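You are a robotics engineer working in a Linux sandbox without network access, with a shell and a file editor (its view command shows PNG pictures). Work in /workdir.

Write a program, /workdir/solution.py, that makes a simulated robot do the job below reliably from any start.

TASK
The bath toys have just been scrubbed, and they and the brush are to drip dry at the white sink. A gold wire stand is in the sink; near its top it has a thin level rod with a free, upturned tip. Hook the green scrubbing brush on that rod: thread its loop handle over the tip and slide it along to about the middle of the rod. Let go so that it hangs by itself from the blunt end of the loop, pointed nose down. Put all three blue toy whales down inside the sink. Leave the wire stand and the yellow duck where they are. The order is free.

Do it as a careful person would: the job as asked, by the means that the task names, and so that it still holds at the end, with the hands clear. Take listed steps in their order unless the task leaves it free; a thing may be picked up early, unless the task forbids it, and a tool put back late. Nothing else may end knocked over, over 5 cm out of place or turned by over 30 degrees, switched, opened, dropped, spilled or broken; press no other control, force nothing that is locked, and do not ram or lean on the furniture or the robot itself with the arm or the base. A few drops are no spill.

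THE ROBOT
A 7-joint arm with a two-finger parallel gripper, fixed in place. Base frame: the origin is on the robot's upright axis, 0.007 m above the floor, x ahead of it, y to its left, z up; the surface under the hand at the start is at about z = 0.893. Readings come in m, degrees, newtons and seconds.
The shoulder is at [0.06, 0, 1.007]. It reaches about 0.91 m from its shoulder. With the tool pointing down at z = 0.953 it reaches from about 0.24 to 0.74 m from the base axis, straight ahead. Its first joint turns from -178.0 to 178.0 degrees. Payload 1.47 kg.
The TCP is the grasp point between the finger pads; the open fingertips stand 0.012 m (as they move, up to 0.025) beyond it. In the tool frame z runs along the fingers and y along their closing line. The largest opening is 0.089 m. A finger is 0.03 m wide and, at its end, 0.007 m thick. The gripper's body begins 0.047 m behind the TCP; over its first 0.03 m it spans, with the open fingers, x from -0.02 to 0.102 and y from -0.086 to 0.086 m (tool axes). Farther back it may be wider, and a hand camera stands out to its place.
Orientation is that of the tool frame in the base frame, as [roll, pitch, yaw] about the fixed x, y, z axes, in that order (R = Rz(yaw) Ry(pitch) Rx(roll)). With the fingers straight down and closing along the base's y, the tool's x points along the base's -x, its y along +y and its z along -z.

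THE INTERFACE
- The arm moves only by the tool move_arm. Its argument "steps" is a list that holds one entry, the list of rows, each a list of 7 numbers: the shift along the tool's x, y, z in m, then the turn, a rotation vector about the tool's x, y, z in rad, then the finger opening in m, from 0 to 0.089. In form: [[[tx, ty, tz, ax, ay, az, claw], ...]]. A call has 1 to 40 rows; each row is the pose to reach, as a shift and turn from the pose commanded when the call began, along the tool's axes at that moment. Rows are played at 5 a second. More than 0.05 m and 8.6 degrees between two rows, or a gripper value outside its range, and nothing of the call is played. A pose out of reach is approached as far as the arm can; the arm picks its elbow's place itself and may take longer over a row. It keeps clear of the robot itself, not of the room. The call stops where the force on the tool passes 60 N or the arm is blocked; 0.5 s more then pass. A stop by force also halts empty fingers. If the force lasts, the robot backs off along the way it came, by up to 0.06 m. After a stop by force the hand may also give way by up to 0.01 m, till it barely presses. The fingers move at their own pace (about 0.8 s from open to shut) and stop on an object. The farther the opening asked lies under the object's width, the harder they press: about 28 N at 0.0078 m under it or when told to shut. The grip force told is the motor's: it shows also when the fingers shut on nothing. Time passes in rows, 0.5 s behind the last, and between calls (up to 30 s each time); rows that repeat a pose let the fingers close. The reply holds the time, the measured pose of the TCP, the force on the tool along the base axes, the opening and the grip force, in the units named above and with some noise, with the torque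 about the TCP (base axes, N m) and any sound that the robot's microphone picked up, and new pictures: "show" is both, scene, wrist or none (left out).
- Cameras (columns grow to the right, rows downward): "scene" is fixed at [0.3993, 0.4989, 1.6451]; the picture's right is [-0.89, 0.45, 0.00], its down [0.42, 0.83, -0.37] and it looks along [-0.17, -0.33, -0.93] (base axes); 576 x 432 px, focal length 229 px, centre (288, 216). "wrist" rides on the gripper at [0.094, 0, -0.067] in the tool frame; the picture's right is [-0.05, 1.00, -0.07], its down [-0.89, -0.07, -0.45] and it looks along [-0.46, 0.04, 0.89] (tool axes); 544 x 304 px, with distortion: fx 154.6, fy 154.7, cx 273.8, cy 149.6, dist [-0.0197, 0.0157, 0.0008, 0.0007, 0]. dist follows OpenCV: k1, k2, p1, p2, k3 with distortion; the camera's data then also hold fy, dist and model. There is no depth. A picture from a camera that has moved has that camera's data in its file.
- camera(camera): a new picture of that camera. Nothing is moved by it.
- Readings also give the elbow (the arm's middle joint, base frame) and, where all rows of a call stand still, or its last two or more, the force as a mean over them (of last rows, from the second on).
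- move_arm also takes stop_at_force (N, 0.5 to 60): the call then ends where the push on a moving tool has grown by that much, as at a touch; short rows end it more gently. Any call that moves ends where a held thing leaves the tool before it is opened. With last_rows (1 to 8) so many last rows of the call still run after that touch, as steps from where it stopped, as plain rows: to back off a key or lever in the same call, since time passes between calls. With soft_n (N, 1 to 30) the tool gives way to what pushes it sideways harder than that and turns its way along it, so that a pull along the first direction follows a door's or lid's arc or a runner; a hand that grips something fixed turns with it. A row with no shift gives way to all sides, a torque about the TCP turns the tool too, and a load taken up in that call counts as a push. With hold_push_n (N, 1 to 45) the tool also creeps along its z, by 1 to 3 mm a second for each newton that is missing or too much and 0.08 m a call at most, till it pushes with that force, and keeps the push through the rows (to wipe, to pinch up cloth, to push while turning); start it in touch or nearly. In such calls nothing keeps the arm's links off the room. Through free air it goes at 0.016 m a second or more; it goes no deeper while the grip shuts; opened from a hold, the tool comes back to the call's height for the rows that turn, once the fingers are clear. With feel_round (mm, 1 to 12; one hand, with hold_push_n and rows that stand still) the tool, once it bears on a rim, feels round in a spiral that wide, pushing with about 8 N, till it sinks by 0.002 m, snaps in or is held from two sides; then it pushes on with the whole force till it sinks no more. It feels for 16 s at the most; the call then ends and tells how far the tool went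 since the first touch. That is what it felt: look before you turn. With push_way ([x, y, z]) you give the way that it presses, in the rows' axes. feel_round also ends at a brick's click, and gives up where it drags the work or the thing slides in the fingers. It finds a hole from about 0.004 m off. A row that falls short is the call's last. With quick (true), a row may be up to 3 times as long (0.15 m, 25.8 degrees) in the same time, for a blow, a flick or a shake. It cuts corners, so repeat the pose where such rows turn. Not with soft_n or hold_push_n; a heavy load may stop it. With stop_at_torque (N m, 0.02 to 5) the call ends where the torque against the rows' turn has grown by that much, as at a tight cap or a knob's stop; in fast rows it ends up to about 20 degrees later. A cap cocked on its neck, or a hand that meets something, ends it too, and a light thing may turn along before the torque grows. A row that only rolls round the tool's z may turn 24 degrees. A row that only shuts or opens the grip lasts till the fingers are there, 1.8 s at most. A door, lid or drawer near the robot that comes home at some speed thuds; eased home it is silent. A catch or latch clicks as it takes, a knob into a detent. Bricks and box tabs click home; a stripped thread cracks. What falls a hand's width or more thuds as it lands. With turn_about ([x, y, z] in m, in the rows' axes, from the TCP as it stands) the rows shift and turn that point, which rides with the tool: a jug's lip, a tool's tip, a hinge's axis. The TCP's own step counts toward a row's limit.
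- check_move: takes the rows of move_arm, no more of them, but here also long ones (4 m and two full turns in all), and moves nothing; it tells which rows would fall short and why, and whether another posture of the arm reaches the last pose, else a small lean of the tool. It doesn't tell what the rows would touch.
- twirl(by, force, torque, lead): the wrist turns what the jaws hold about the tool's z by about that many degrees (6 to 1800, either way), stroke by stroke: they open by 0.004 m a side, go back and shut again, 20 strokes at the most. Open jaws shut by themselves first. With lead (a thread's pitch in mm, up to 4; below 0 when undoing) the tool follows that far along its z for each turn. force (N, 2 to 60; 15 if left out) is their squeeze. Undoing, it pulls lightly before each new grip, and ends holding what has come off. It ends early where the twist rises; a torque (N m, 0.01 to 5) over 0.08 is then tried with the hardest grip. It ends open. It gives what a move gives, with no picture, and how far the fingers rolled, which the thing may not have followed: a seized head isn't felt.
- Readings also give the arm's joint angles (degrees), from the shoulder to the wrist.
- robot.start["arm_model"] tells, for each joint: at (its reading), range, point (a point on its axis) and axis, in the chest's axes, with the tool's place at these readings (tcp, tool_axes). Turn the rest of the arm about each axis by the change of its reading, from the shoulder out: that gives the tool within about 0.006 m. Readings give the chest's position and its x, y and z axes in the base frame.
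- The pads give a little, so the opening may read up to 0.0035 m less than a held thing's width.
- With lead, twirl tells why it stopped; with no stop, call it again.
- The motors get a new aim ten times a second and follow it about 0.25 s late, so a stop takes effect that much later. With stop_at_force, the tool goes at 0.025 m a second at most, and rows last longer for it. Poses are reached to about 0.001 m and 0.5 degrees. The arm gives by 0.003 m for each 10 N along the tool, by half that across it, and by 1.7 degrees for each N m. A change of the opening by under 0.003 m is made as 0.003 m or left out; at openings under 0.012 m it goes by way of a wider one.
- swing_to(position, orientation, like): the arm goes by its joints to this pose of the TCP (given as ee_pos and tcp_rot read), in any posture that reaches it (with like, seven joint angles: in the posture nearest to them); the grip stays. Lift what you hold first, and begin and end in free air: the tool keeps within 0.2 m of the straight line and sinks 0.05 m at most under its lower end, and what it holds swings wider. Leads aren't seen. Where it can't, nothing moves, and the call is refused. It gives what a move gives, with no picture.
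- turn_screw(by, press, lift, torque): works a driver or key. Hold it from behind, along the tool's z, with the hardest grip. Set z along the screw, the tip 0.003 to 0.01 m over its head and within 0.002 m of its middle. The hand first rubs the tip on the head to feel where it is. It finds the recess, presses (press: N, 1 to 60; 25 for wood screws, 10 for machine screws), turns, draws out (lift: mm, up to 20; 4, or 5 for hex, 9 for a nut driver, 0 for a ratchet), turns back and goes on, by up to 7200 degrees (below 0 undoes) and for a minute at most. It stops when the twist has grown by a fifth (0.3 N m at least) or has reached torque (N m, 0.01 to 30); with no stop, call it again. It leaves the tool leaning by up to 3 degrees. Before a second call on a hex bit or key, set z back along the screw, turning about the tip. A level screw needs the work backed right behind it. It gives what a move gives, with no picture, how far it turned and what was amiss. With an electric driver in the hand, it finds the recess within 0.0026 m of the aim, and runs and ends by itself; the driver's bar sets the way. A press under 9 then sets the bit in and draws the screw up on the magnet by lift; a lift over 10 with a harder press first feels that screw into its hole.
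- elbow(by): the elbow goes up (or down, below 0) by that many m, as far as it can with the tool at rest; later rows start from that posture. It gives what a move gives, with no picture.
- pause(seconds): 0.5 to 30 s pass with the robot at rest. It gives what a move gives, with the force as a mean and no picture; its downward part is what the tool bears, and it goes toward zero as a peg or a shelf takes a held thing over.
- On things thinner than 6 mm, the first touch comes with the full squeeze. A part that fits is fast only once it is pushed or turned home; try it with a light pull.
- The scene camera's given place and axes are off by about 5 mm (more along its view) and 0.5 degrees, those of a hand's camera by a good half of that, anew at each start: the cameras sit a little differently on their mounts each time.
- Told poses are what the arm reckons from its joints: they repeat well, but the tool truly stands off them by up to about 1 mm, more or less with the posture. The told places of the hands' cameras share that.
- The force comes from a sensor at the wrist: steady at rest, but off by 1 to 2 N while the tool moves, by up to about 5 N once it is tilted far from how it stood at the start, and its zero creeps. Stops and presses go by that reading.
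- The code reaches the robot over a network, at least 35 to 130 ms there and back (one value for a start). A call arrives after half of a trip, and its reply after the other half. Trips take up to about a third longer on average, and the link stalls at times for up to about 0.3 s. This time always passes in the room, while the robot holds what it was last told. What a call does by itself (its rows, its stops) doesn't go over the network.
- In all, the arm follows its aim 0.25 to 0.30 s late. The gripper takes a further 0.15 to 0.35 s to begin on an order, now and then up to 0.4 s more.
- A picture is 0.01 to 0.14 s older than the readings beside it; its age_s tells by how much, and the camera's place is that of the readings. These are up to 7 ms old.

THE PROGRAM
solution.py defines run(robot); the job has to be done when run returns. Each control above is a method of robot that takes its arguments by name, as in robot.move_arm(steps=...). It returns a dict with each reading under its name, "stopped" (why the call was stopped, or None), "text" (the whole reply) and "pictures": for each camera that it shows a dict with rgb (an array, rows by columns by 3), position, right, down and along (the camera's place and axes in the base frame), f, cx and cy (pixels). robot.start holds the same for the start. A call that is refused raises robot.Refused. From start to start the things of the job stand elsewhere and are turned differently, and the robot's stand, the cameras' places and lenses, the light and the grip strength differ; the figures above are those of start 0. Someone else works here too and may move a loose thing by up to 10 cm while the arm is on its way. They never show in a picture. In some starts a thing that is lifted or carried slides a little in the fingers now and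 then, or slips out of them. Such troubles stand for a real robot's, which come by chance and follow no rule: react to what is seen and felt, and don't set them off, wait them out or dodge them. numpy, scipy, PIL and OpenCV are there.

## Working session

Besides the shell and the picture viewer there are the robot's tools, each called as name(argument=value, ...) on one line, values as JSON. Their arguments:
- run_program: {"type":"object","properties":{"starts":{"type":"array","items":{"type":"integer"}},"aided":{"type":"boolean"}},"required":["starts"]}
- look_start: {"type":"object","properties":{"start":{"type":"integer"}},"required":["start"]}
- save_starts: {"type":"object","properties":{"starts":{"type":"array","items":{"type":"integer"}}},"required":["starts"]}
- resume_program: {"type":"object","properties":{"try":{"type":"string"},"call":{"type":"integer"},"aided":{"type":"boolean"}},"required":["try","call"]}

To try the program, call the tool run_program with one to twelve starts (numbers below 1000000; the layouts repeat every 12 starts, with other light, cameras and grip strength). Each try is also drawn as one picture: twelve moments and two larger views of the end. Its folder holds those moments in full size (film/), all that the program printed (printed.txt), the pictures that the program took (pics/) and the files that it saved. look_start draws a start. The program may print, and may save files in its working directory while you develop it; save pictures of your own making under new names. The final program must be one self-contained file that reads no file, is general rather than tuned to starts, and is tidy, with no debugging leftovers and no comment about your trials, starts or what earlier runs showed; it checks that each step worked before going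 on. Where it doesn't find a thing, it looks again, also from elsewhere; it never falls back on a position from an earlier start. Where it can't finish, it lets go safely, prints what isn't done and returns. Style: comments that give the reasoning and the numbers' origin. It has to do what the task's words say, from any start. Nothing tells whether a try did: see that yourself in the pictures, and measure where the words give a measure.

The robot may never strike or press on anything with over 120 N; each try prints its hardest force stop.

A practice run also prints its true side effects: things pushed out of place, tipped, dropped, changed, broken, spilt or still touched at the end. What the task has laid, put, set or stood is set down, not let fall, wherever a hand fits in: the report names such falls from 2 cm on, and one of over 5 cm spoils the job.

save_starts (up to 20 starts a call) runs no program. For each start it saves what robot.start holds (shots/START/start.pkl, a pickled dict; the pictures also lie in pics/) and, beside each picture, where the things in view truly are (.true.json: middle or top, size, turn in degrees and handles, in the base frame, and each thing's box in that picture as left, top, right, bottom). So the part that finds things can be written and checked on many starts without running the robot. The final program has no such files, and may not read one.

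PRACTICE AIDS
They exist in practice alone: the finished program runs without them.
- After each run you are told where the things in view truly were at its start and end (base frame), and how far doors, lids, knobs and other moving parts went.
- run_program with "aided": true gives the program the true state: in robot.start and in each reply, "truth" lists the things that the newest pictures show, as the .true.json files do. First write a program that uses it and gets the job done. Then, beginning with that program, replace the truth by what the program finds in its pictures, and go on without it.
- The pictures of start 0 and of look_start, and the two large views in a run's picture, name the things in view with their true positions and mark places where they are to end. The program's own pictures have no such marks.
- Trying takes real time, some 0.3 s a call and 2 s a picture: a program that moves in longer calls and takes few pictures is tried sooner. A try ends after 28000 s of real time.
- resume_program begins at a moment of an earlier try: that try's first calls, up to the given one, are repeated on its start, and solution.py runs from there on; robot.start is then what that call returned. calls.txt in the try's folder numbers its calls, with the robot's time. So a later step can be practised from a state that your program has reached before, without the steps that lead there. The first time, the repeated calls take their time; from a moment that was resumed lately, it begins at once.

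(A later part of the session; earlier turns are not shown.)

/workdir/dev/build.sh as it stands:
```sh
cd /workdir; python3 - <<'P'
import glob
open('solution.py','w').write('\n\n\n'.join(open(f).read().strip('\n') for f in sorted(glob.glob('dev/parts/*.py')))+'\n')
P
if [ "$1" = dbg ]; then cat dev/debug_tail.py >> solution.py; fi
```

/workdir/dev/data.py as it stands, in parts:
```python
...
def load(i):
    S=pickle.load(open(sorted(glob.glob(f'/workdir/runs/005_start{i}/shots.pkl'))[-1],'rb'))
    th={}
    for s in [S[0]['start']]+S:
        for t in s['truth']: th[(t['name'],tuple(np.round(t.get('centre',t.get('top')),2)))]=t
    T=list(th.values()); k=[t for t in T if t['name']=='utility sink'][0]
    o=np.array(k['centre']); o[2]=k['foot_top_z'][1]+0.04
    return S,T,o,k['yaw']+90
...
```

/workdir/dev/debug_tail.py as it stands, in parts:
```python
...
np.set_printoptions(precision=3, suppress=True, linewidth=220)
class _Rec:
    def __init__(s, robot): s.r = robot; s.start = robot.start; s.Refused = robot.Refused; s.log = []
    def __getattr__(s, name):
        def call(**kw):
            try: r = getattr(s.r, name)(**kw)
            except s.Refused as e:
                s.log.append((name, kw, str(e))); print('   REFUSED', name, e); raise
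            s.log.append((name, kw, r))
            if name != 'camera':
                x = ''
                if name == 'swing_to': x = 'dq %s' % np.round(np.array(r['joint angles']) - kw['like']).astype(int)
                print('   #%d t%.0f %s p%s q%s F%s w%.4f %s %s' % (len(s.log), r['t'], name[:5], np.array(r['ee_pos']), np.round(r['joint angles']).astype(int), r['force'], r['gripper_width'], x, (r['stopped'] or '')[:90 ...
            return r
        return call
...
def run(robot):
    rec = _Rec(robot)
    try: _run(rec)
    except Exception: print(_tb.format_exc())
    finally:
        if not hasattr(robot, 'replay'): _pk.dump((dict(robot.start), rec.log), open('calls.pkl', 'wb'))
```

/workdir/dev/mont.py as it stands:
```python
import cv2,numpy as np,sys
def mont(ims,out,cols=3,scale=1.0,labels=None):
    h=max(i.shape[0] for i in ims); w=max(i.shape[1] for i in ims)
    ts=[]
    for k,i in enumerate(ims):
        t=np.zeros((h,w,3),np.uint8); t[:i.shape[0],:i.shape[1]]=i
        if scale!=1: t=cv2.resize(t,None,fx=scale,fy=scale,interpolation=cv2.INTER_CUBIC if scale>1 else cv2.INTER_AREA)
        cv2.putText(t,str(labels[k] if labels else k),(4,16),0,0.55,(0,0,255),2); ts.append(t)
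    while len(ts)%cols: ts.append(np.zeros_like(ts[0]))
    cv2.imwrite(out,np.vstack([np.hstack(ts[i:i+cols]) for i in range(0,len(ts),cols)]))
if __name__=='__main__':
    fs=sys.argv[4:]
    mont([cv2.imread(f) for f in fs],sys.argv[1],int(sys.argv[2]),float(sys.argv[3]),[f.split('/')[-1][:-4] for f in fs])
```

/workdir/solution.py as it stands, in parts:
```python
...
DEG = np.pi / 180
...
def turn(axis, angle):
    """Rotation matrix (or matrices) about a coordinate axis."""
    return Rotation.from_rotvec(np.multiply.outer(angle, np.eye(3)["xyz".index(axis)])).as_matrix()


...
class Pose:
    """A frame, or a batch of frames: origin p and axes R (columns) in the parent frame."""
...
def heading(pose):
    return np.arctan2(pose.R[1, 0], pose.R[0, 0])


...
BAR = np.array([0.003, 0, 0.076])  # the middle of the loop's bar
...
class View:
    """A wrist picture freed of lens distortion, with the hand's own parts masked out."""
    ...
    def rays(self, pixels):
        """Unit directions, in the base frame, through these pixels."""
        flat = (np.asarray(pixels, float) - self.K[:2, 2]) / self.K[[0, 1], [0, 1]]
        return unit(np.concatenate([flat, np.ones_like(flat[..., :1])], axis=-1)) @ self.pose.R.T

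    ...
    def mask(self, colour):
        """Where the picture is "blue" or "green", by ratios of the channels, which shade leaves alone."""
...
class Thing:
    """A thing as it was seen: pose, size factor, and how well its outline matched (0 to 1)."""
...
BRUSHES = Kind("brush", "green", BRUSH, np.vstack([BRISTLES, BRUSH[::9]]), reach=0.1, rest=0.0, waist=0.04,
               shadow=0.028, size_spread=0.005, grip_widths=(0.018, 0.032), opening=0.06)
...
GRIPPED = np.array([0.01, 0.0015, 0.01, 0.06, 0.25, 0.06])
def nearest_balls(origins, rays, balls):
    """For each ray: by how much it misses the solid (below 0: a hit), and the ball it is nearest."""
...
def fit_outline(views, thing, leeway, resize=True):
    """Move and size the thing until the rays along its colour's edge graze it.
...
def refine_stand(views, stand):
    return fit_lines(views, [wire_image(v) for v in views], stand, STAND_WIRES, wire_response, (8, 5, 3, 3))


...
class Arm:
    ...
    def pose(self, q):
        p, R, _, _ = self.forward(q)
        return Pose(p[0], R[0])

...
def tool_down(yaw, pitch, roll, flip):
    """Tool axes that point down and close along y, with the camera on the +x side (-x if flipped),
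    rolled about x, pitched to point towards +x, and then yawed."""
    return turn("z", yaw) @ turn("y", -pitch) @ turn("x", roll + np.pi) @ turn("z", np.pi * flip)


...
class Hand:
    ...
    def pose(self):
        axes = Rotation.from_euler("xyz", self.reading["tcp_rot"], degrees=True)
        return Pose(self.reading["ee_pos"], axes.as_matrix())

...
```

```bash
cd /workdir; grep -v "swing p" runs/009_start6/printed.txt | cut -c1-200 | sed 's/q\[[^]]*\]//' | head -130
```

```text
   #2 t1 move_ p[ 0.345 -0.184  1.307]  F[0.2, 0.1, -0.3] w0.0889  
 refine_room [0.0s] [ 0.684 -0.335  0.885] yaw 0.4 share 0.67
 refine_room [0.2s] [ 0.682 -0.32   0.901] yaw 0.5 share 0.66
 refine_stand [0.1s] [ 0.538 -0.178  1.092] yaw 13.5 share 0.78
 find_hanging [0.2s] brush [-0.002 -0.036 -0.063] rpy[ 0 75 90] s1.00 m0.00
 find_things [0.1s] 
 find_things [0.7s] 
     whale [0.603 0.135 0.923] rpy[  0   0 -88] s1.05 m0.89
     whale [0.598 0.215 0.923] rpy[  0   0 -33] s1.09 m0.87
     whale [0.56  0.329 0.924] rpy[  0   0 -26] s1.02 m0.87
     whale [0.722 0.152 0.921] rpy[  0   0 110] s1.00 m0.58
     whale [0.724 0.27  0.922] rpy[ 0  0 98] s1.09 m0.58
     whale [0.798 0.297 0.922] rpy[  0   0 168] s1.07 m0.57
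     whale [0.801 0.147 0.921] rpy[   0    0 -162] s1.07 m0.55
 find_things [0.3s] 
     brush [0.427 0.064 0.903] rpy[  0   0 -75] s1.00 m0.92
     brush [0.585 0.655 0.901] rpy[  0   0 -90] s1.00 m0.56
 plan_brush_grip [1.0s] cost 0.04 room[-0.251  0.383  0.089] z[ 0.114 -0.496 -0.861] arm 192(#20) hand 101 fing 64
   #37 t47 move_ p[ 0.536 -0.458  1.254]  F[0.2, 0.4, 0.4] w0.0601  
 route [0.1s] 2 risk 0.00
 fit_outline [0.0s] brush [0.427 0.066 0.905] rpy[  0   0 -75] s1.00 m0.93 d[-2.2  0.7  2.4] a[ 0.   0.  -0.3]
   #41 t52 move_ p[0.425 0.075 1.066]  F[-0.1, -0.1, -0.4] w0.0601  
 fit_outline [0.0s] brush [0.428 0.065 0.907] rpy[  0   0 -75] s1.00 m0.94 d[1.7 0.2 1.8] a[0.  0.  0.6]
   #43 t54 move_ p[0.427 0.066 1.025]  F[0.4, 0.7, -0.1] w0.0601  
 fit_outline [0.0s] brush [0.428 0.065 0.908] rpy[  0   0 -75] s1.00 m0.92 d[-0.4  0.3  1.1] a[ 0.  -0.   0.3]
   #45 t56 move_ p[0.428 0.061 0.995]  F[0.3, 0.0, -0.3] w0.0601  
 fit_outline [0.0s] brush [0.428 0.063 0.909] rpy[  0   0 -75] s1.00 m0.91 d[ 1.9 -0.2  0.5] a[ 0.   0.  -0.1]
   #47 t58 move_ p[0.428 0.061 0.995]  F[0.1, 0.5, 0.0] w0.0261  
   #48 t59 move_ p[0.425 0.075 1.07 ]  F[0.0, -0.5, -0.8] w0.0261  
 fit_outline [0.0s] brush [0.425 0.077 0.984] rpy[  2  -3 -73] s1.00 m0.90 d[1.4 0.8 1.1] a[ 2. -3.  2.]
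 plan_hanging [0.2s] cost 0.02 room[-0.277  0.156  0.172] z[ 0.232 -0.711 -0.663] arm 46(#2) hand 47 fing 25
 route [0.1s] 1 risk 0.00
 fit_outline [0.0s] brush [ 0.428 -0.256  1.046] rpy[ -5  60 100] s1.00 m0.94 d[ 10.4   0.4 -10.4] a[ -2.  -15.7  -2.2]
   #52 t66 move_ p[ 0.404 -0.154  1.06 ]  F[-0.1, -0.1, -1.0] w0.0261  
 fit_outline [0.0s] brush [ 0.426 -0.25   1.055] rpy[  1  71 104] s1.00 m0.93 d[ 3.2  0.2 -3. ] a[ 0.5 -5.1  0. ]
   #54 t69 move_ p[ 0.467 -0.137  1.054]  F[-0.2, -0.6, -1.0] w0.0261  
 fit_outline [0.0s] brush [ 0.491 -0.233  1.059] rpy[ -2  76 102] s1.00 m0.92 d[-0.2  0.2 -0.3] a[ 0.2  0.1 -0.1]
   #56 t72 move_ p[ 0.525 -0.123  1.055]  F[-0.4, 0.2, -1.3] w0.0261  
 fit_outline [0.0s] brush [ 0.548 -0.22   1.059] rpy[ -1  76 103] s1.00 m0.93 d[-0.9 -0.  -0.4] a[ 0.1  0.6 -0.2]
   #58 t74 move_ p[ 0.522 -0.116  1.034]  F[-0.2, -1.2, 0.1] w0.0261  
   #59 t75 move_ p[ 0.522 -0.116  1.034]  F[-0.3, 0.1, 0.6] w0.0261  stopped in row 3: the force on the tool changed by as much as was asked; the commanded pos
 fit_outline [0.0s] brush [ 0.545 -0.212  1.038] rpy[  1  76 105] s1.00 m0.92 d[0.3 0.5 0.6] a[ 0.2  0.1 -0.1]
   #61 t77 move_ p[ 0.522 -0.116  1.034]  F[0.1, 0.2, -0.1] w0.0601  
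   #62 t79 move_ p[ 0.501 -0.039  1.065]  F[-0.2, 0.1, -0.6] w0.0601  
 fit_outline [0.0s] brush [ 0.548 -0.19   1.028] rpy[ -5  80 105] s1.00 m0.87 d[14.5 -7.6 17.7] a[-7.2  3.6  0.2]
 plan_whale_grip [0.6s] cost 0.01 room[-0.075  0.455  0.033] z[-0.039  0.094 -0.995] arm 159(#20) hand 21 fing 9
   #64 t82 move_ p[ 0.501 -0.039  1.065]  F[-0.2, -0.1, -0.1] w0.0760  
 route [0.0s] 1 risk 0.00
 fit_outline [0.0s] whale [0.599 0.133 0.924] rpy[  0   0 -86] s1.05 m0.92 d[ 1.7 -4.   1.1] a[0.  0.  1.4]
   #67 t85 move_ p[0.6  0.13 1.01]  F[0.2, 0.1, 0.2] w0.0760  
 fit_outline [0.0s] whale [0.599 0.134 0.924] rpy[  0   0 -86] s1.05 m0.91 d[-0.3 -0.1  0.3] a[0.  0.  0.2]
   #69 t87 move_ p[0.599 0.132 0.966]  F[0.1, 0.2, 0.4] w0.0760  
 fit_outline [0.0s] whale [0.599 0.133 0.925] rpy[  0   0 -88] s1.05 m0.90 d[0.7 0.1 0.9] a[ 0.  -0.  -1.6]
   #71 t89 move_ p[0.599 0.131 0.936]  F[0.1, 0.0, 0.3] w0.0760  
 fit_outline [0.0s] whale [0.598 0.133 0.927] rpy[  0   0 -88] s1.05 m0.92 d[-0.2 -0.8  2. ] a[ 0.  -0.   0.3]
   #73 t91 move_ p[0.6   0.131 0.937]  F[0.1, 0.1, 0.4] w0.0476  
   #74 t93 move_ p[0.6   0.13  1.011]  F[0.3, -0.2, -0.3] w0.0476  
 fit_outline [0.0s] whale [0.598 0.135 1.005] rpy[  0   3 -88] s1.05 m0.96 d[-3.3 -1.3  5.5] a[-0.4  3.2  0. ]
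 plan_setting_down [1.5s] cost 0.09 room[-0.069 -0.097 -0.324] z[ 0.032 -0.036 -0.999] arm 21(#11) hand 40 fing 3
 route [0.2s] 3 risk 0.00
   #79 t105 move_ p[ 0.611 -0.418  0.609]  F[-0.1, 0.1, -0.3] w0.0468  
 fit_outline [0.0s] whale [ 0.609 -0.424  0.606] rpy[-1  1 45] s1.05 m0.95 d[-2.2 -1.3  2.6] a[-0.3  3.6 -0.8]
   #81 t106 move_ p[ 0.614 -0.417  0.59 ]  F[0.4, -0.1, -0.2] w0.0468  
   #82 t108 move_ p[ 0.615 -0.417  0.588]  F[0.3, -0.3, 0.3] w0.0468  stopped in row 4: the force on the tool changed by as much as was asked; the commanded pos
 fit_outline [0.0s] whale [ 0.61  -0.426  0.587] rpy[-1  4 45] s1.05 m0.87 d[-3.6  0.2  2.8] a[ 0.1  2.7 -0.1]
   #84 t110 move_ p[ 0.615 -0.417  0.588]  F[0.0, -0.2, 0.1] w0.0632  
   #85 t111 move_ p[ 0.609 -0.419  0.656]  F[0.2, -0.3, -0.2] w0.0632  
 fit_outline [0.0s] whale [ 0.609 -0.421  0.586] rpy[ 0  9 51] s1.05 m0.90 d[ 3.4  4.1 -1.3] a[0.3 4.5 5.6]
   #87 t115 move_ p[ 0.591 -0.426  0.977]  F[0.1, -0.2, 0.3] w0.0632  
 plan_whale_grip [1.0s] cost 0.01 room[-0.081  0.535  0.032] z[ 0.075  0.043 -0.996] arm 159(#20) hand 36 fing 8
   #88 t118 move_ p[ 0.591 -0.426  0.977]  F[0.3, -0.1, -0.2] w0.0760  
 route [0.4s] 2 risk 0.00
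 fit_outline [0.0s] whale [0.593 0.218 0.924] rpy[  0   0 -35] s1.09 m0.92 d[-4.8 -0.4  1.4] a[-0.  -0.  -1.9]
   #92 t124 move_ p[0.591 0.218 1.011]  F[0.0, 0.1, -0.1] w0.0760  
 fit_outline [0.0s] whale [0.595 0.217 0.925] rpy[  0   0 -35] s1.09 m0.93 d[1.3 0.  0.7] a[-0.  -0.1  0.1]
   #94 t127 move_ p[0.593 0.216 0.965]  F[0.3, -0.1, 0.3] w0.0760  
 fit_outline [0.0s] whale [0.595 0.217 0.928] rpy[  0   0 -36] s1.09 m0.93 d[ 0.4 -0.   3.1] a[-0.  0. -1.]
   #96 t129 move_ p[0.594 0.216 0.939]  F[0.2, -0.1, 0.1] w0.0760  
 fit_outline [0.0s] whale [0.597 0.214 0.931] rpy[  0   0 -38] s1.09 m0.89 d[ 3.3 -0.5  3.3] a[ 0.1  0.1 -1.7]
   #98 t131 move_ p[0.594 0.217 0.94 ]  F[0.1, 0.1, 2.7] w0.0499  
   #99 t133 move_ p[0.592 0.215 1.014]  F[-0.2, 0.2, -0.3] w0.0499  
 fit_outline [0.0s] whale [0.601 0.212 1.01 ] rpy[ -2  -8 -35] s1.09 m0.92 d[8.5 1.9 7.5] a[-2.1 -7.5  1.2]
 plan_setting_down [4.1s] cost 0.18 room[-0.168 -0.118 -0.323] z[-0.269 -0.193 -0.944] arm 22(#12) hand 16 fing 2
 route [0.4s] 3 risk 0.01
   #104 t147 move_ p[ 0.509 -0.439  0.609]  F[-0.3, 0.2, -0.2] w0.0491  
 fit_outline [0.0s] whale [ 0.516 -0.427  0.604] rpy[-8  9 50] s1.09 m0.77 d[6.  0.8 3.3] a[-5.3 -4.8  2.9]
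   #106 t149 move_ p[ 0.514 -0.44   0.595]  F[0.1, 0.5, 0.4] w0.0491  stopped in row 1: the force on the tool changed by as much as was asked; the commanded pos
 fit_outline [0.0s] whale [ 0.528 -0.42   0.59 ] rpy[-7 10 46] s1.09 m0.57 d[10.3 -1.1  2.1] a[ 0.9  1.6 -4.1]
   #108 t151 move_ p[ 0.514 -0.44   0.595]  F[-0.1, 0.2, 0.1] w0.0644  
   #109 t152 move_ p[ 0.501 -0.438  0.657]  F[-0.1, 0.1, -0.2] w0.0644  
 fit_outline [0.0s] whale [ 0.516 -0.438  0.587] rpy[ 14 -30  50] s1.09 m0.82 d[-10.4  -3.2  -4.4] a[ 20.3 -39.3   1.8]
   #111 t156 move_ p[ 0.445 -0.434  0.978]  F[-0.3, 0.2, -0.1] w0.0644  
 plan_whale_grip [1.0s] cost 0.01 room[-0.117  0.65   0.033] z[-0.005 -0.036 -0.999] arm 160(#20) hand 32 fing 10
   #112 t158 move_ p[ 0.446 -0.434  0.978]  F[-0.1, 0.1, -0.1] w0.0757  
 route [0.2s] 3 risk 0.00
 fit_outline [0.0s] whale [0.559 0.326 0.925] rpy[  0   0 -26] s1.02 m0.94 d[ 0.6 -3.   1.3] a[ 0.  -0.  -0.4]
   #118 t166 move_ p[0.56  0.328 1.011]  F[-0.1, -0.1, -0.3] w0.0757  
 fit_outline [0.0s] whale [0.559 0.325 0.925] rpy[  0   0 -26] s1.02 m0.93 d[ 0.2 -0.2  0.2] a[-0.  0.  0.]
   #120 t169 move_ p[0.559 0.326 0.966]  F[-0.1, 0.2, 0.2] w0.0757  
 fit_outline [0.0s] whale [0.559 0.325 0.926] rpy[  0   0 -24] s1.02 m0.87 d[ 0.3 -0.1  1. ] a[ 0.  -0.   1.7]
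   #122 t171 move_ p[0.559 0.325 0.937]  F[-0.1, 0.0, 0.1] w0.0757  
 fit_outline [0.0s] whale [0.559 0.325 0.927] rpy[  0   0 -24] s1.02 m0.87 d[-0.4 -0.1  1.4] a[ 0.  -0.1 -0.1]
   #124 t173 move_ p[0.559 0.325 0.937]  F[-0.2, 0.2, 0.3] w0.0452  
   #125 t175 move_ p[0.56  0.327 1.012]  F[-0.4, 0.3, -0.2] w0.0452  
 fit_outline [0.0s] whale [0.554 0.328 1.008] rpy[  3   8 -25] s1.02 m0.82 d[-5.7 -1.   6.9] a[ 2.7  8.1 -1. ]
 plan_setting_down [4.1s] cost 0.21 room[-0.098 -0.029 -0.325] z[-0.096  0.157 -0.983] arm 21(#16) hand 11 fing 2
 route [0.4s] 4 risk 0.00
   #131 t191 move_ p[ 0.583 -0.354  0.61 ]  F[-0.3, -0.2, -0.3] w0.0445  
 fit_outline [0.0s] whale [ 0.609 -0.376  0.617] rpy[  6   8 122] s1.02 m0.43 d[-25.8 -10.4  13.8] a[-0.3  9.5  4.2]
   #133 t192 move_ p[ 0.583 -0.35   0.589]  F[-0.4, 0.2, 0.0] w0.0445  stopped in row 1: the force on the tool changed by as much as was asked; the commanded pos
 fit_outline [0.0s] whale [ 0.615 -0.394  0.598] rpy[  4   5 124] s1.02 m0.53 d[-48.5  -5.8  17.1] a[-1.5  7.7  6.6]
   #135 t194 move_ p[ 0.584 -0.35   0.589]  F[-0.1, 0.2, -0.1] w0.0608  
   #136 t196 move_ p[ 0.579 -0.352  0.655]  F[-0.3, 0.1, 0.1] w0.0608  
 fit_outline [0.0s] whale [ 0.583 -0.353  0.582] rpy[  0   3 119] s1.02 m0.89 d[ 2.5  3.8 -2.6] a[-5.7  5.3  1.8]
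   #138 t200 move_ p[ 0.556 -0.361  0.976]  F[-0.1, 0.3, -0.2] w0.0608  
 route [0.0s] 1 risk 0.00
   #140 t205 move_ p[ 0.387 -0.489  1.183]  F[-0.3, -0.1, 0.1] w0.0889  
 refine_stand [0.1s] [ 0.547 -0.146  1.093] yaw 5.6 share 0.68
 find_hanging [0.1s] brush [-0.004 -0.033 -0.072] rpy[ -3  65 102] s1.00 m0.87
 find_things [0.4s] 
     whale [ 0.582 -0.352  0.571] rpy[  0   0 117] s1.09 m0.82
     whale [ 0.614 -0.418  0.571] rpy[ 0  0 49] s1.10 m0.76
     whale [ 0.508 -0.45   0.571] rpy[ 0  0 49] s1.13 m0.72
 find_things [0.5s] 
     whale [0.73  0.15  0.921] rpy[  0   0 -24] s1.03 m0.59
     whale [0.797 0.295 0.922] rpy[  0   0 165] s1.09 m0.57
     whale [0.746 0.293 0.922] rpy[  0   0 176] s1.13 m0.57
     whale [0.8   0.148 0.921] rpy[   0    0 -161] s1.10 m0.57
     whale [0.292 0.028 0.921] rpy[  0   0 -80] s0.99 m0.41
 find_things [0.2s] 
```

View /workdir/runs/009_start6/film.png

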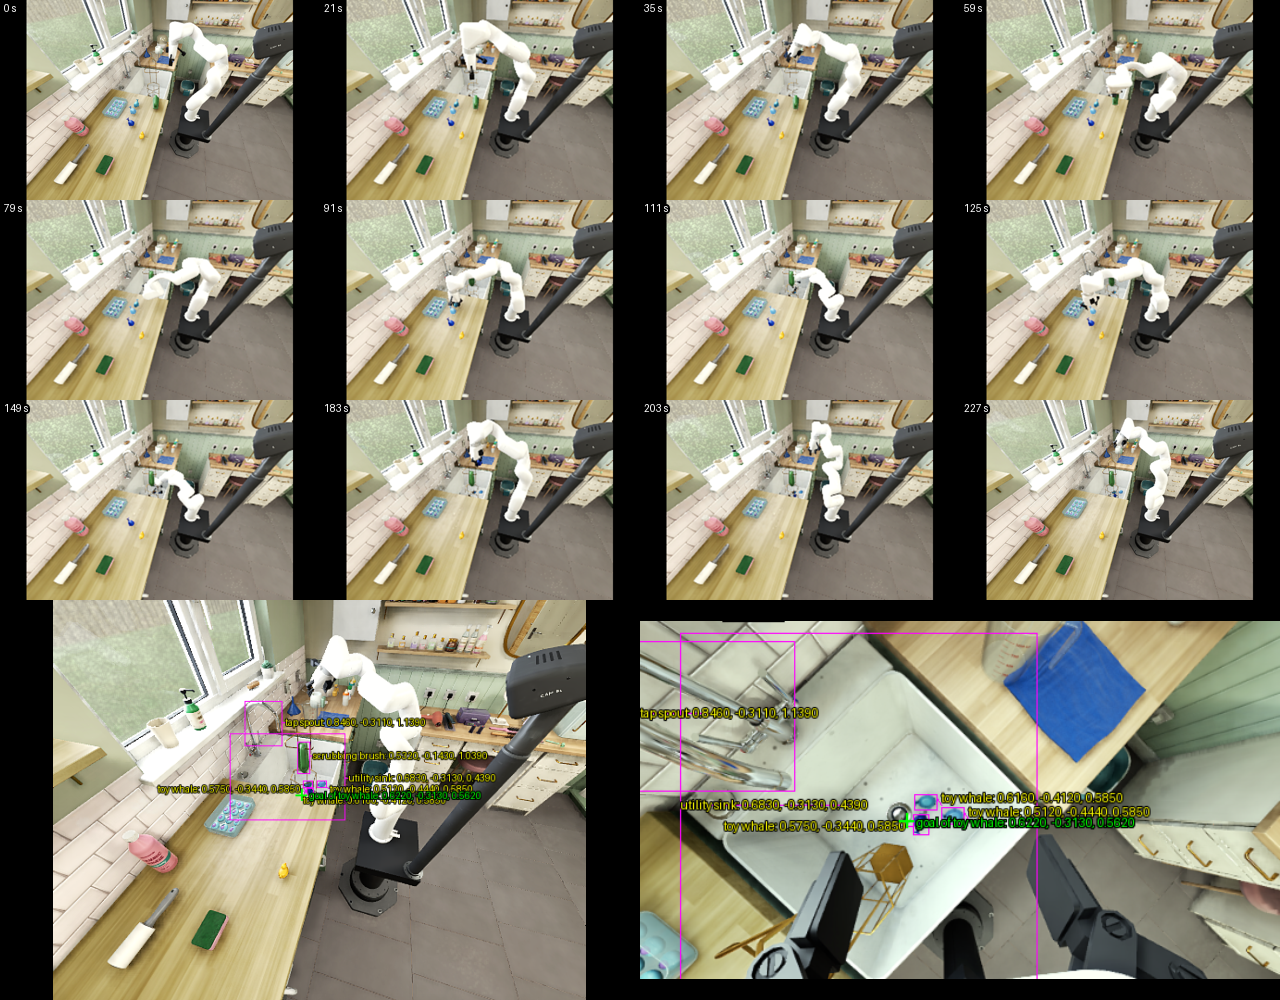

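```bash
cd /workdir && cat > dev/tr.py <<'E'
# tr.py RUN [name..]: truth changes per call
import sys,pickle,numpy as np
s,L=pickle.load(open(f'runs/{sys.argv[1]}/calls.pkl','rb'));last={}
for n,(name,kw,r) in enumerate(L,1):
    if isinstance(r,str):continue
    for key in sys.argv[2:]:
        T=[(t.get('centre',t.get('top')),t['yaw'],t.get('tilt')) for t in r.get('truth',[]) if key in t['name']]
        new=[t for t in T if t not in last.setdefault(key,[])]
        if new: print(n,name,r.get('t'),key,new);last[key]+=new
E
cat > dev/pics.py <<'E'
# pics.py RUN cols scale n n n: wrist pictures of those calls
import sys,pickle;sys.path[:0]=['dev']
from mont import mont
s,L=pickle.load(open(f'runs/{sys.argv[1]}/calls.pkl','rb'));N=list(map(int,sys.argv[4:]))
mont([L[n-1][2]['pictures']['wrist']['rgb'][:,:,::-1] for n in N],'v/m.png',int(sys.argv[2]),float(sys.argv[3]),N)
E
python3 dev/tr.py 009_start6 stand brush; python3 dev/pics.py 009_start6 3 1 49 51 53 57 60 63 105 132 137
```

```text
Traceback (most recent call last):
  File "/workdir/dev/tr.py", line 3, in <module>
    s,L=pickle.load(open(f'runs/{sys.argv[1]}/calls.pkl','rb'));last={}
                    ~~~~^^^^^^^^^^^^^^^^^^^^^^^^^^^^^^^^^^^^^^
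FileNotFoundError: [Errno 2] No such file or directory: 'runs/009_start6/calls.pkl'
Traceback (most recent call last):
  File "/workdir/dev/pics.py", line 4, in <module>
    s,L=pickle.load(open(f'runs/{sys.argv[1]}/calls.pkl','rb'));N=list(map(int,sys.argv[4:]))
                    ~~~~^^^^^^^^^^^^^^^^^^^^^^^^^^^^^^^^^^^^^^
FileNotFoundError: [Errno 2] No such file or directory: 'runs/009_start6/calls.pkl'
```

View /workdir/v/m.png

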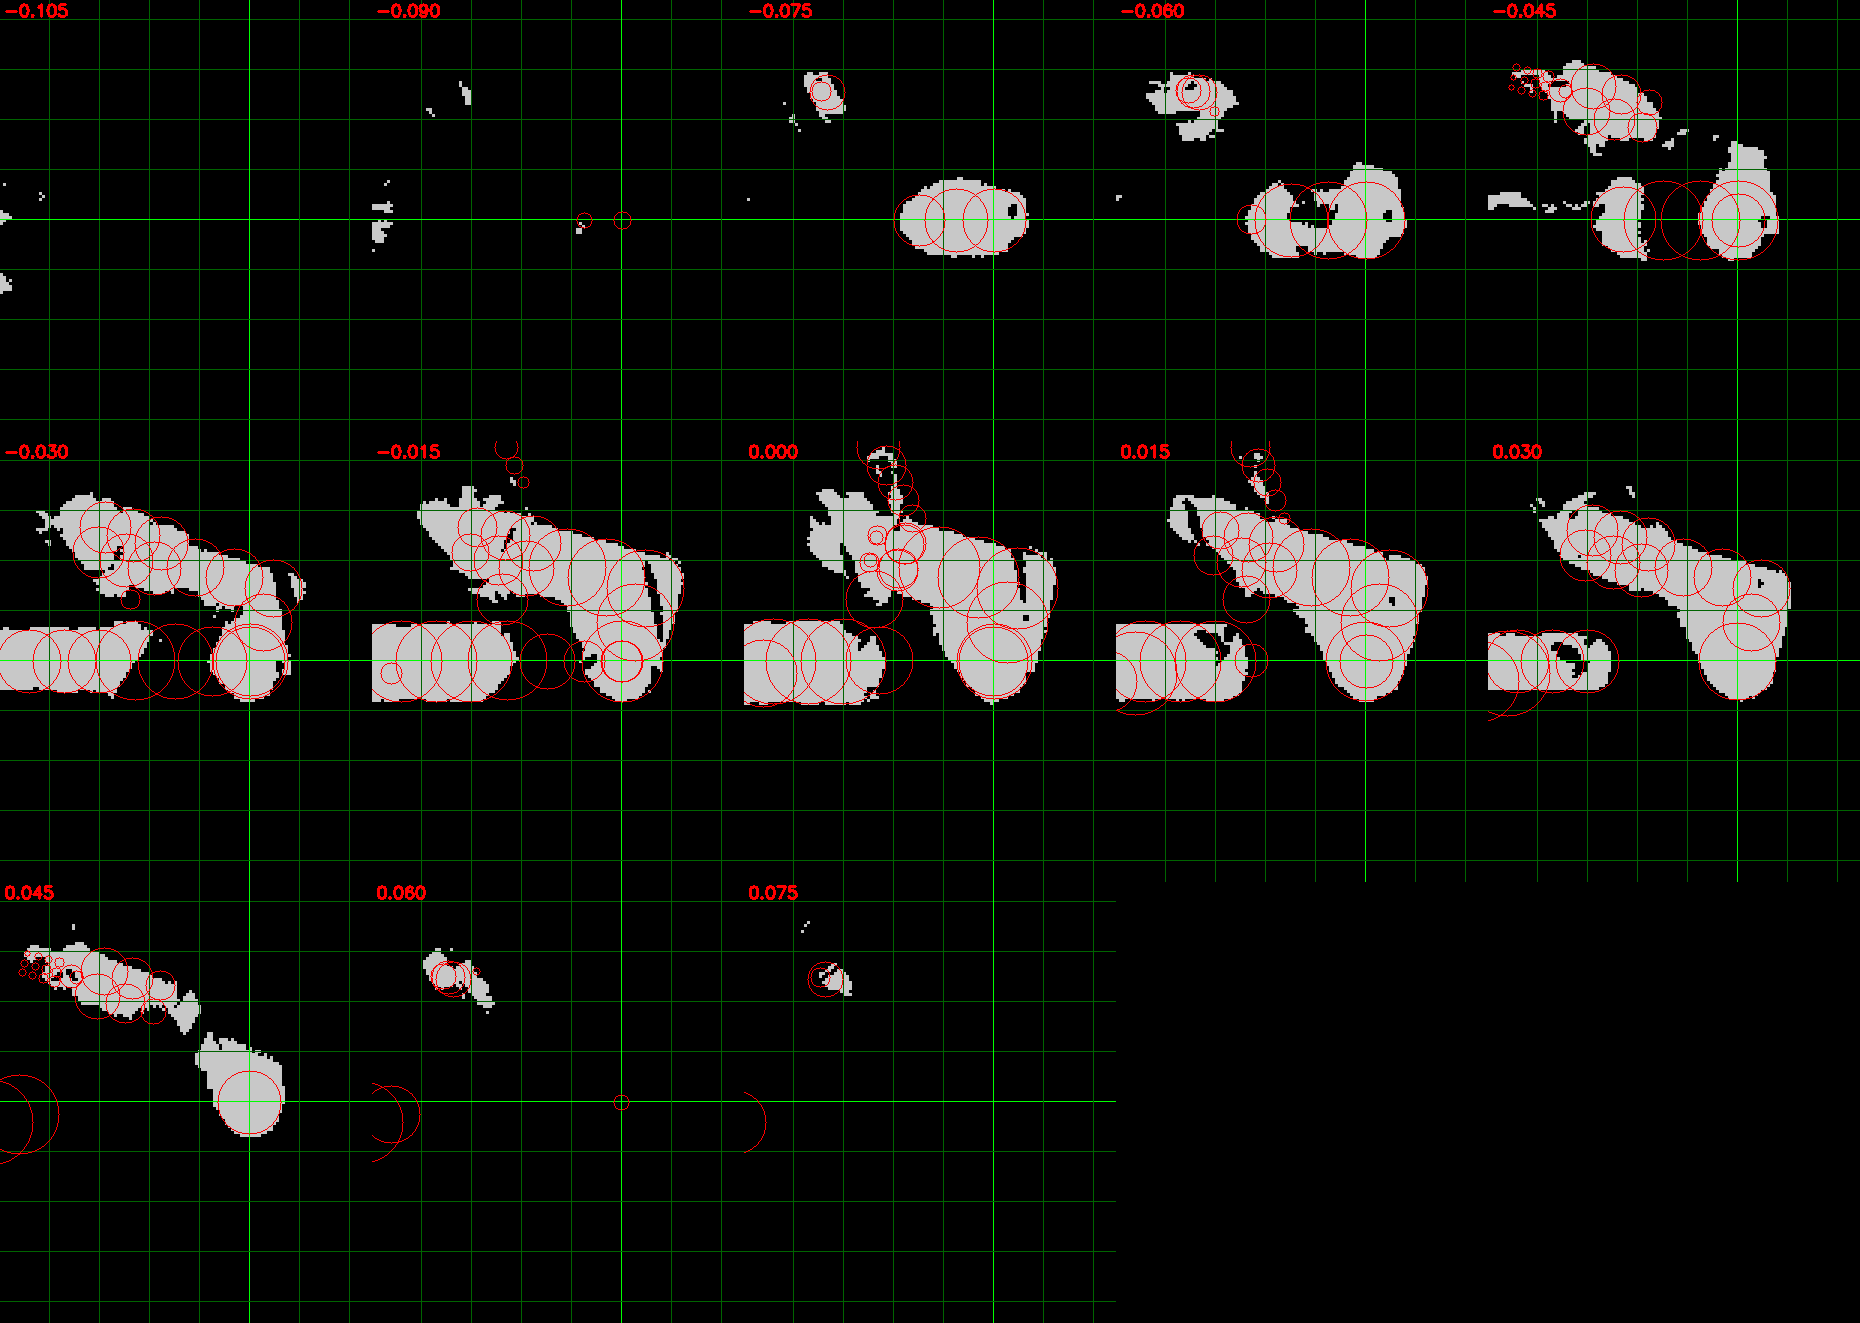

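```bash
cd /workdir && ls -la runs/009_start6 runs/005_start0; ls runs/009_start6/pics | tr '\n' ' ' | cut -c1-900; tail -2 runs/009_start6/printed.txt; sed -n 59,64p runs/009_start6/calls.txt | cut -c1-200; cat runs/009_start6/pics/$(ls runs/009_start6/pics | grep json | sed -n 20p) | cut -c1-600
```

```text
runs/005_start0:
total 10496
drwxr-xr-x  4 agent agent    4096 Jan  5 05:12 .
drwxr-xr-x 20 agent agent    4096 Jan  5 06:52 ..
-rw-r--r--  1 agent agent     579 Jan  1  1970 calls.txt
drwxr-xr-x  2 agent agent    4096 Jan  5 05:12 film
-rw-r--r--  1 agent agent 1492568 Jan  1  1970 film.png
drwxr-xr-x  2 agent agent    4096 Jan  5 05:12 pics
-rw-r--r--  1 agent agent      24 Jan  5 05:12 printed.txt
-rw-r--r--  1 agent agent 9216321 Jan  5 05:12 shots.pkl
-rw-r--r--  1 agent agent    5239 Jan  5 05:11 solution.py

runs/009_start6:
total 1860
drwxr-xr-x  4 agent agent    4096 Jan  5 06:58 .
drwxr-xr-x 20 agent agent    4096 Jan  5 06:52 ..
-rw-r--r--  1 agent agent    3161 Jan  1  1970 calls.txt
drwxr-xr-x  2 agent agent    4096 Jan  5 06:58 film
-rw-r--r--  1 agent agent 1789762 Jan  1  1970 film.png
drwxr-xr-x  2 agent agent    4096 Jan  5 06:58 pics
-rw-r--r--  1 agent agent   18220 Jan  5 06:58 printed.txt
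-rw-r--r--  1 agent agent   69465 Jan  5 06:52 solution.py
000_scene.json 000_scene.png 000_wrist.json 000_wrist.png 001_wrist.json 001_wrist.png 004_wrist.json 004_wrist.png 007_wrist.json 007_wrist.png 009_wrist.json 009_wrist.png 011_wrist.json 011_wrist.png 014_wrist.json 014_wrist.png 016_wrist.json 016_wrist.png 018_wrist.json 018_wrist.png 021_wrist.json 021_wrist.png 023_wrist.json 023_wrist.png 025_wrist.json 025_wrist.png 028_wrist.json 028_wrist.png 030_wrist.json 030_wrist.png 032_wrist.json 032_wrist.png 034_wrist.json 034_wrist.png 037_wrist.json 037_wrist.png 039_wrist.json 039_wrist.png 041_wrist.json 041_wrist.png 046_wrist.json 046_wrist.png 048_wrist.json 048_wrist.png 051_wrist.json 051_wrist.png 053_wrist.json 053_wrist.png 057_wrist.json 057_wrist.png 060_wrist.json 060_wrist.png 062_wrist.json 062_wrist.png 064_wrist.json 064_wrist.png 067_wrist.json 067_wrist.png 070_wrist.json 070_wrist.png 074_wrist.json 074_wrist.png 0
 find_things [0.2s] 
     brush [0.58  0.637 0.902] rpy[  0   0 -86] s1.00 m0.56
59 75.2 s move_arm
60 75.2 s camera
61 77.0 s move_arm
62 79.2 s move_arm
63 79.3 s camera
64 81.5 s move_arm
{"position": [0.5603, -0.4751, 1.3593], "right": [-0.7465, -0.6628, 0.0577], "down": [-0.6654, 0.7446, -0.0533], "along": [-0.0076, -0.0783, -0.9969], "f": 189.5, "cx": 269.0, "cy": 158.4, "fy": 189.6, "dist": [-0.0544, 0.0156, -0.0021, 0.0009, 0], "model": "radial", "age_s": 0.083}
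```

```bash
cd /workdir
python3 - <<'E'
p='dev/debug_tail.py';s=open(p).read()
s=s.replace("            s.log.append((name, kw, r))\n","            s.log.append((name, kw, _strip(r)))\n").replace("class _Rec:","def _strip(r): return {**r, 'pictures': {c: {k: v for k, v in p.items() if k != 'rgb'} for c, p in r.get('pictures', {}).items()}}\nclass _Rec:").replace("dict(robot.start)","_strip(robot.start)")
open(p,'w').write(s)
E
cat > dev/rl.py <<'E'
import pickle,glob,cv2
def runlog(run):
    s,L=pickle.load(open(f'/workdir/runs/{run}/calls.pkl','rb'));F=iter(sorted(glob.glob(f'/workdir/runs/{run}/pics/*_wrist.png'))[1:])
    for name,kw,r in L:
        if not isinstance(r,str) and 'wrist' in r['pictures']: r['pictures']['wrist']['rgb']=cv2.imread(next(F))[:,:,::-1].copy()
    return s,L
E
sed -i "s/^s,L=pickle.load.*;N=/from rl import runlog\ns,L=runlog(sys.argv[1]);N=/" dev/pics.py
cd runs/009_start6/pics; ls *wrist.png | sed -n '23,32p' | tr '\n' ' '; python3 /workdir/dev/mont.py /workdir/v/m.png 3 1 $(ls *wrist.png | sed -n '24p;25p;26p;28p;29p;30p;44p;52p;54p')
```

```text
053_wrist.png 057_wrist.png 060_wrist.png 062_wrist.png 064_wrist.png 067_wrist.png 070_wrist.png 074_wrist.png 077_wrist.png 080_wrist.png 
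```

View /workdir/v/m.png

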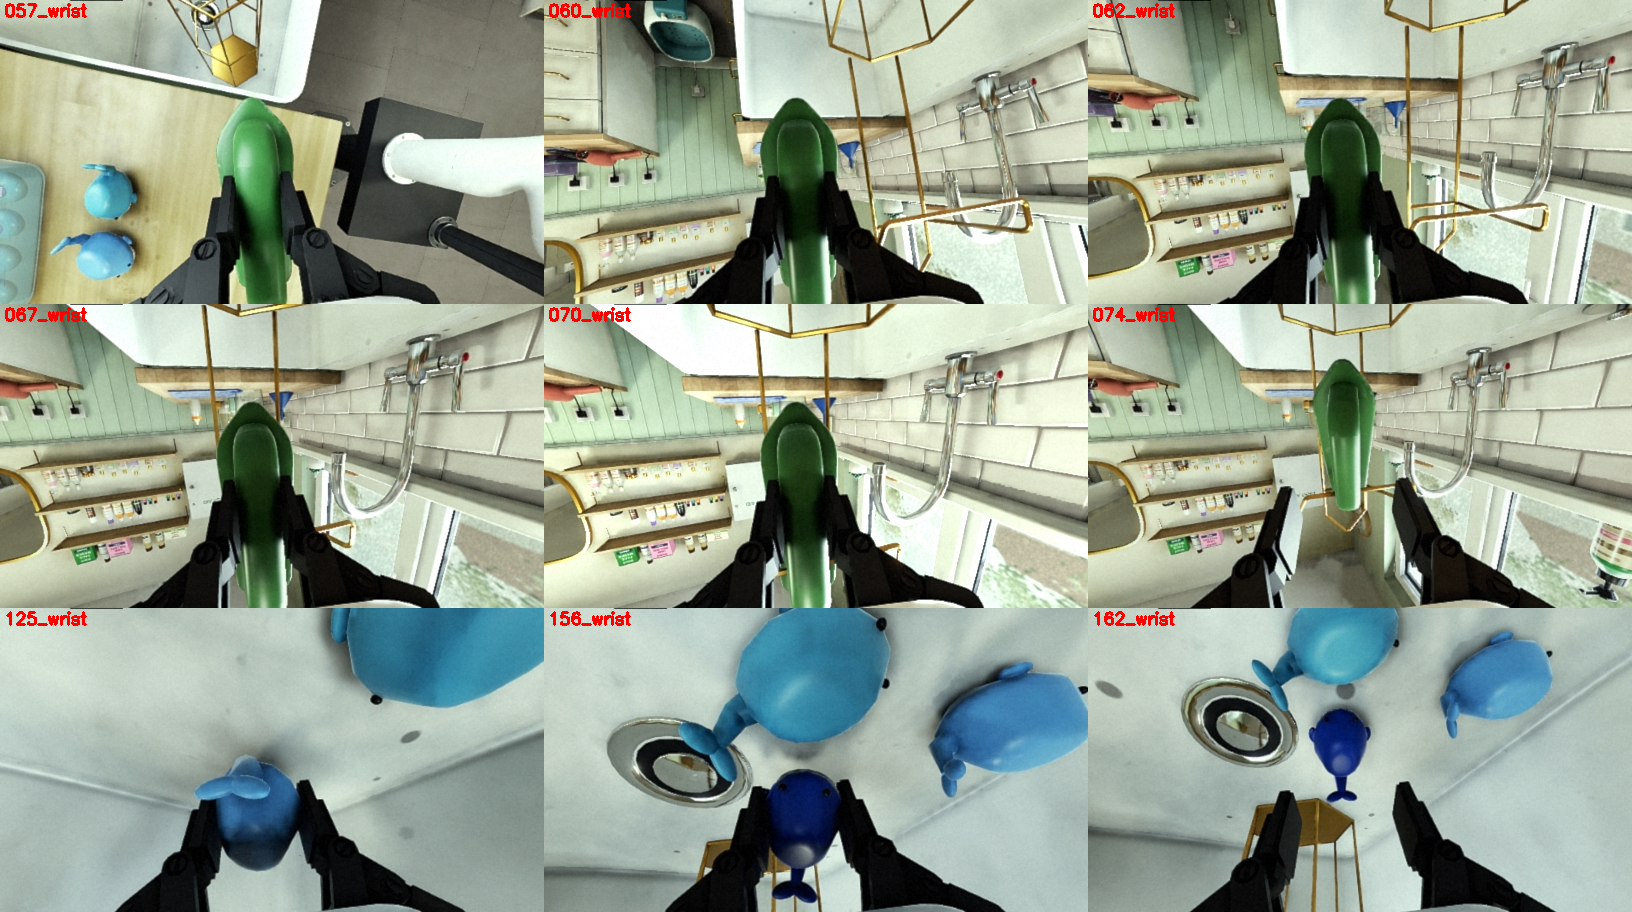

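```bash
cd /workdir && sh dev/build.sh && cat > /tmp/t.py <<'E'
import sys,json;sys.path[:0]=['dev','.']
from solution import *
np.set_printoptions(precision=3,suppress=True)
def V(n):
    p=json.load(open(f'runs/009_start6/pics/{n:03d}_wrist.json'));p['rgb']=cv2.imread(f'runs/009_start6/pics/{n:03d}_wrist.png')[:,:,::-1]
    cam=Pose(p['position'],np.column_stack([p[k] for k in('right','down','along')]))
    return View(p,cam@C.inv,0.03,M,np.ones(3))
import pickle
M=pickle.load(open('/tmp/rooms.pkl','rb'))[6][0];C=pickle.load(open('/tmp/worlds.pkl','rb'))[6][1]@M.inv
st=Pose([0.538,-0.178,1.092],turn('z',13.5*DEG))
for n in (60,62,64,67,70,74):
    for s0 in (st,Pose([0.546,-0.147,1.094],turn('z',6*DEG))):
        s,sh=refine_stand([V(n)],s0);print(n,s.p,round(heading(s)/DEG,1),round(sh,2),end=' | ')
    print()
E
python3 /tmp/t.py; sh dev/build.sh dbg; ls runs/009_start6/film
```

```text
60 [ 0.536 -0.18   1.093] 14.1 0.96 | 60 [ 0.556 -0.152  1.097] 10.0 0.56 | 
62 [ 0.536 -0.18   1.093] 14.3 0.93 | 62 [ 0.552 -0.15   1.097] 10.3 0.63 | 
64 [ 0.547 -0.167  1.093] 4.9 0.91 | 64 [ 0.55  -0.16   1.093] 1.2 0.95 | 
67 [ 0.54  -0.162  1.09 ] 7.9 0.81 | 67 [ 0.546 -0.159  1.09 ] 3.9 0.81 | 
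70 [ 0.547 -0.151  1.093] 5.6 0.83 | 70 [ 0.547 -0.151  1.093] 5.3 0.88 | 
74 [ 0.546 -0.15   1.093] 5.0 0.8 | 74 [ 0.547 -0.152  1.093] 4.7 0.84 | 
00_0s.png
01_21s.png
02_35s.png
03_59s.png
04_79s.png
05_91s.png
06_111s.png
07_125s.png
08_149s.png
09_183s.png
10_203s.png
11_227s.png
```

```bash
cd /workdir && sh dev/build.sh && sed -i '/^st=/,$d' /tmp/t.py && cp /tmp/t.py /tmp/h.py && cat >> /tmp/t.py <<'E'
from mont import mont
from show import show
held=(Pose(BAR+[0.006,0,0],tool_down(0,30.5*DEG,0,0))@Pose((0,0,-0.013))).inv
ims=[]
for n in (57,60,62,67):
    v=V(n);t=Thing(BRUSHES,v.tool@held);f=fit_outline([v],t,(GRIPPED.reshape(2,3)@np.abs(held.R)).ravel(),False)
    print(Rotation.from_matrix(t.pose.R.T@f.pose.R).as_rotvec(degrees=True))
    ims.append(show(v,[t,f],'green',(190,80,150,224),3))
mont(ims,'v/m.png',4)
E
cat > dev/show.py <<'E'
from solution import *
def show(v,things,colour,box=None,k=2):
    x0,y0,w,h=box or (0,0,*v.size)
    im=cv2.resize(v.rgb[y0:y0+h,x0:x0+w,::-1],None,fx=k,fy=k,interpolation=cv2.INTER_CUBIC)
    up=lambda m:cv2.resize(m[y0:y0+h,x0:x0+w],None,fx=k,fy=k,interpolation=0)
    def edge(M,c): im[M!=cv2.erode(M,np.ones((3,3)))]=c
    edge(up(v.valid),(128,128,128));edge(up(v.mask(colour)),(0,255,255))
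    g=np.stack(np.meshgrid(x0+(np.arange(w*k)+.5)/k-.5,y0+(np.arange(h*k)+.5)/k-.5),-1)
    for t,c in zip(things,[(255,0,255),(0,0,255),(255,255,0)]*3):
        M=np.concatenate([nearest_balls(v.pose.p[None],v.rays(r),t.balls)[0]<0 for r in g]).reshape(g.shape[:2]).astype(np.uint8);edge(M,c)
    return im
E
python3 /tmp/t.py
```

```text
[ 2.922 -5.573  3.582]
[-0.874 -4.574  2.733]
[-0.841 -4.692 -0.846]
[-0.898 -4.189 -0.953]
```

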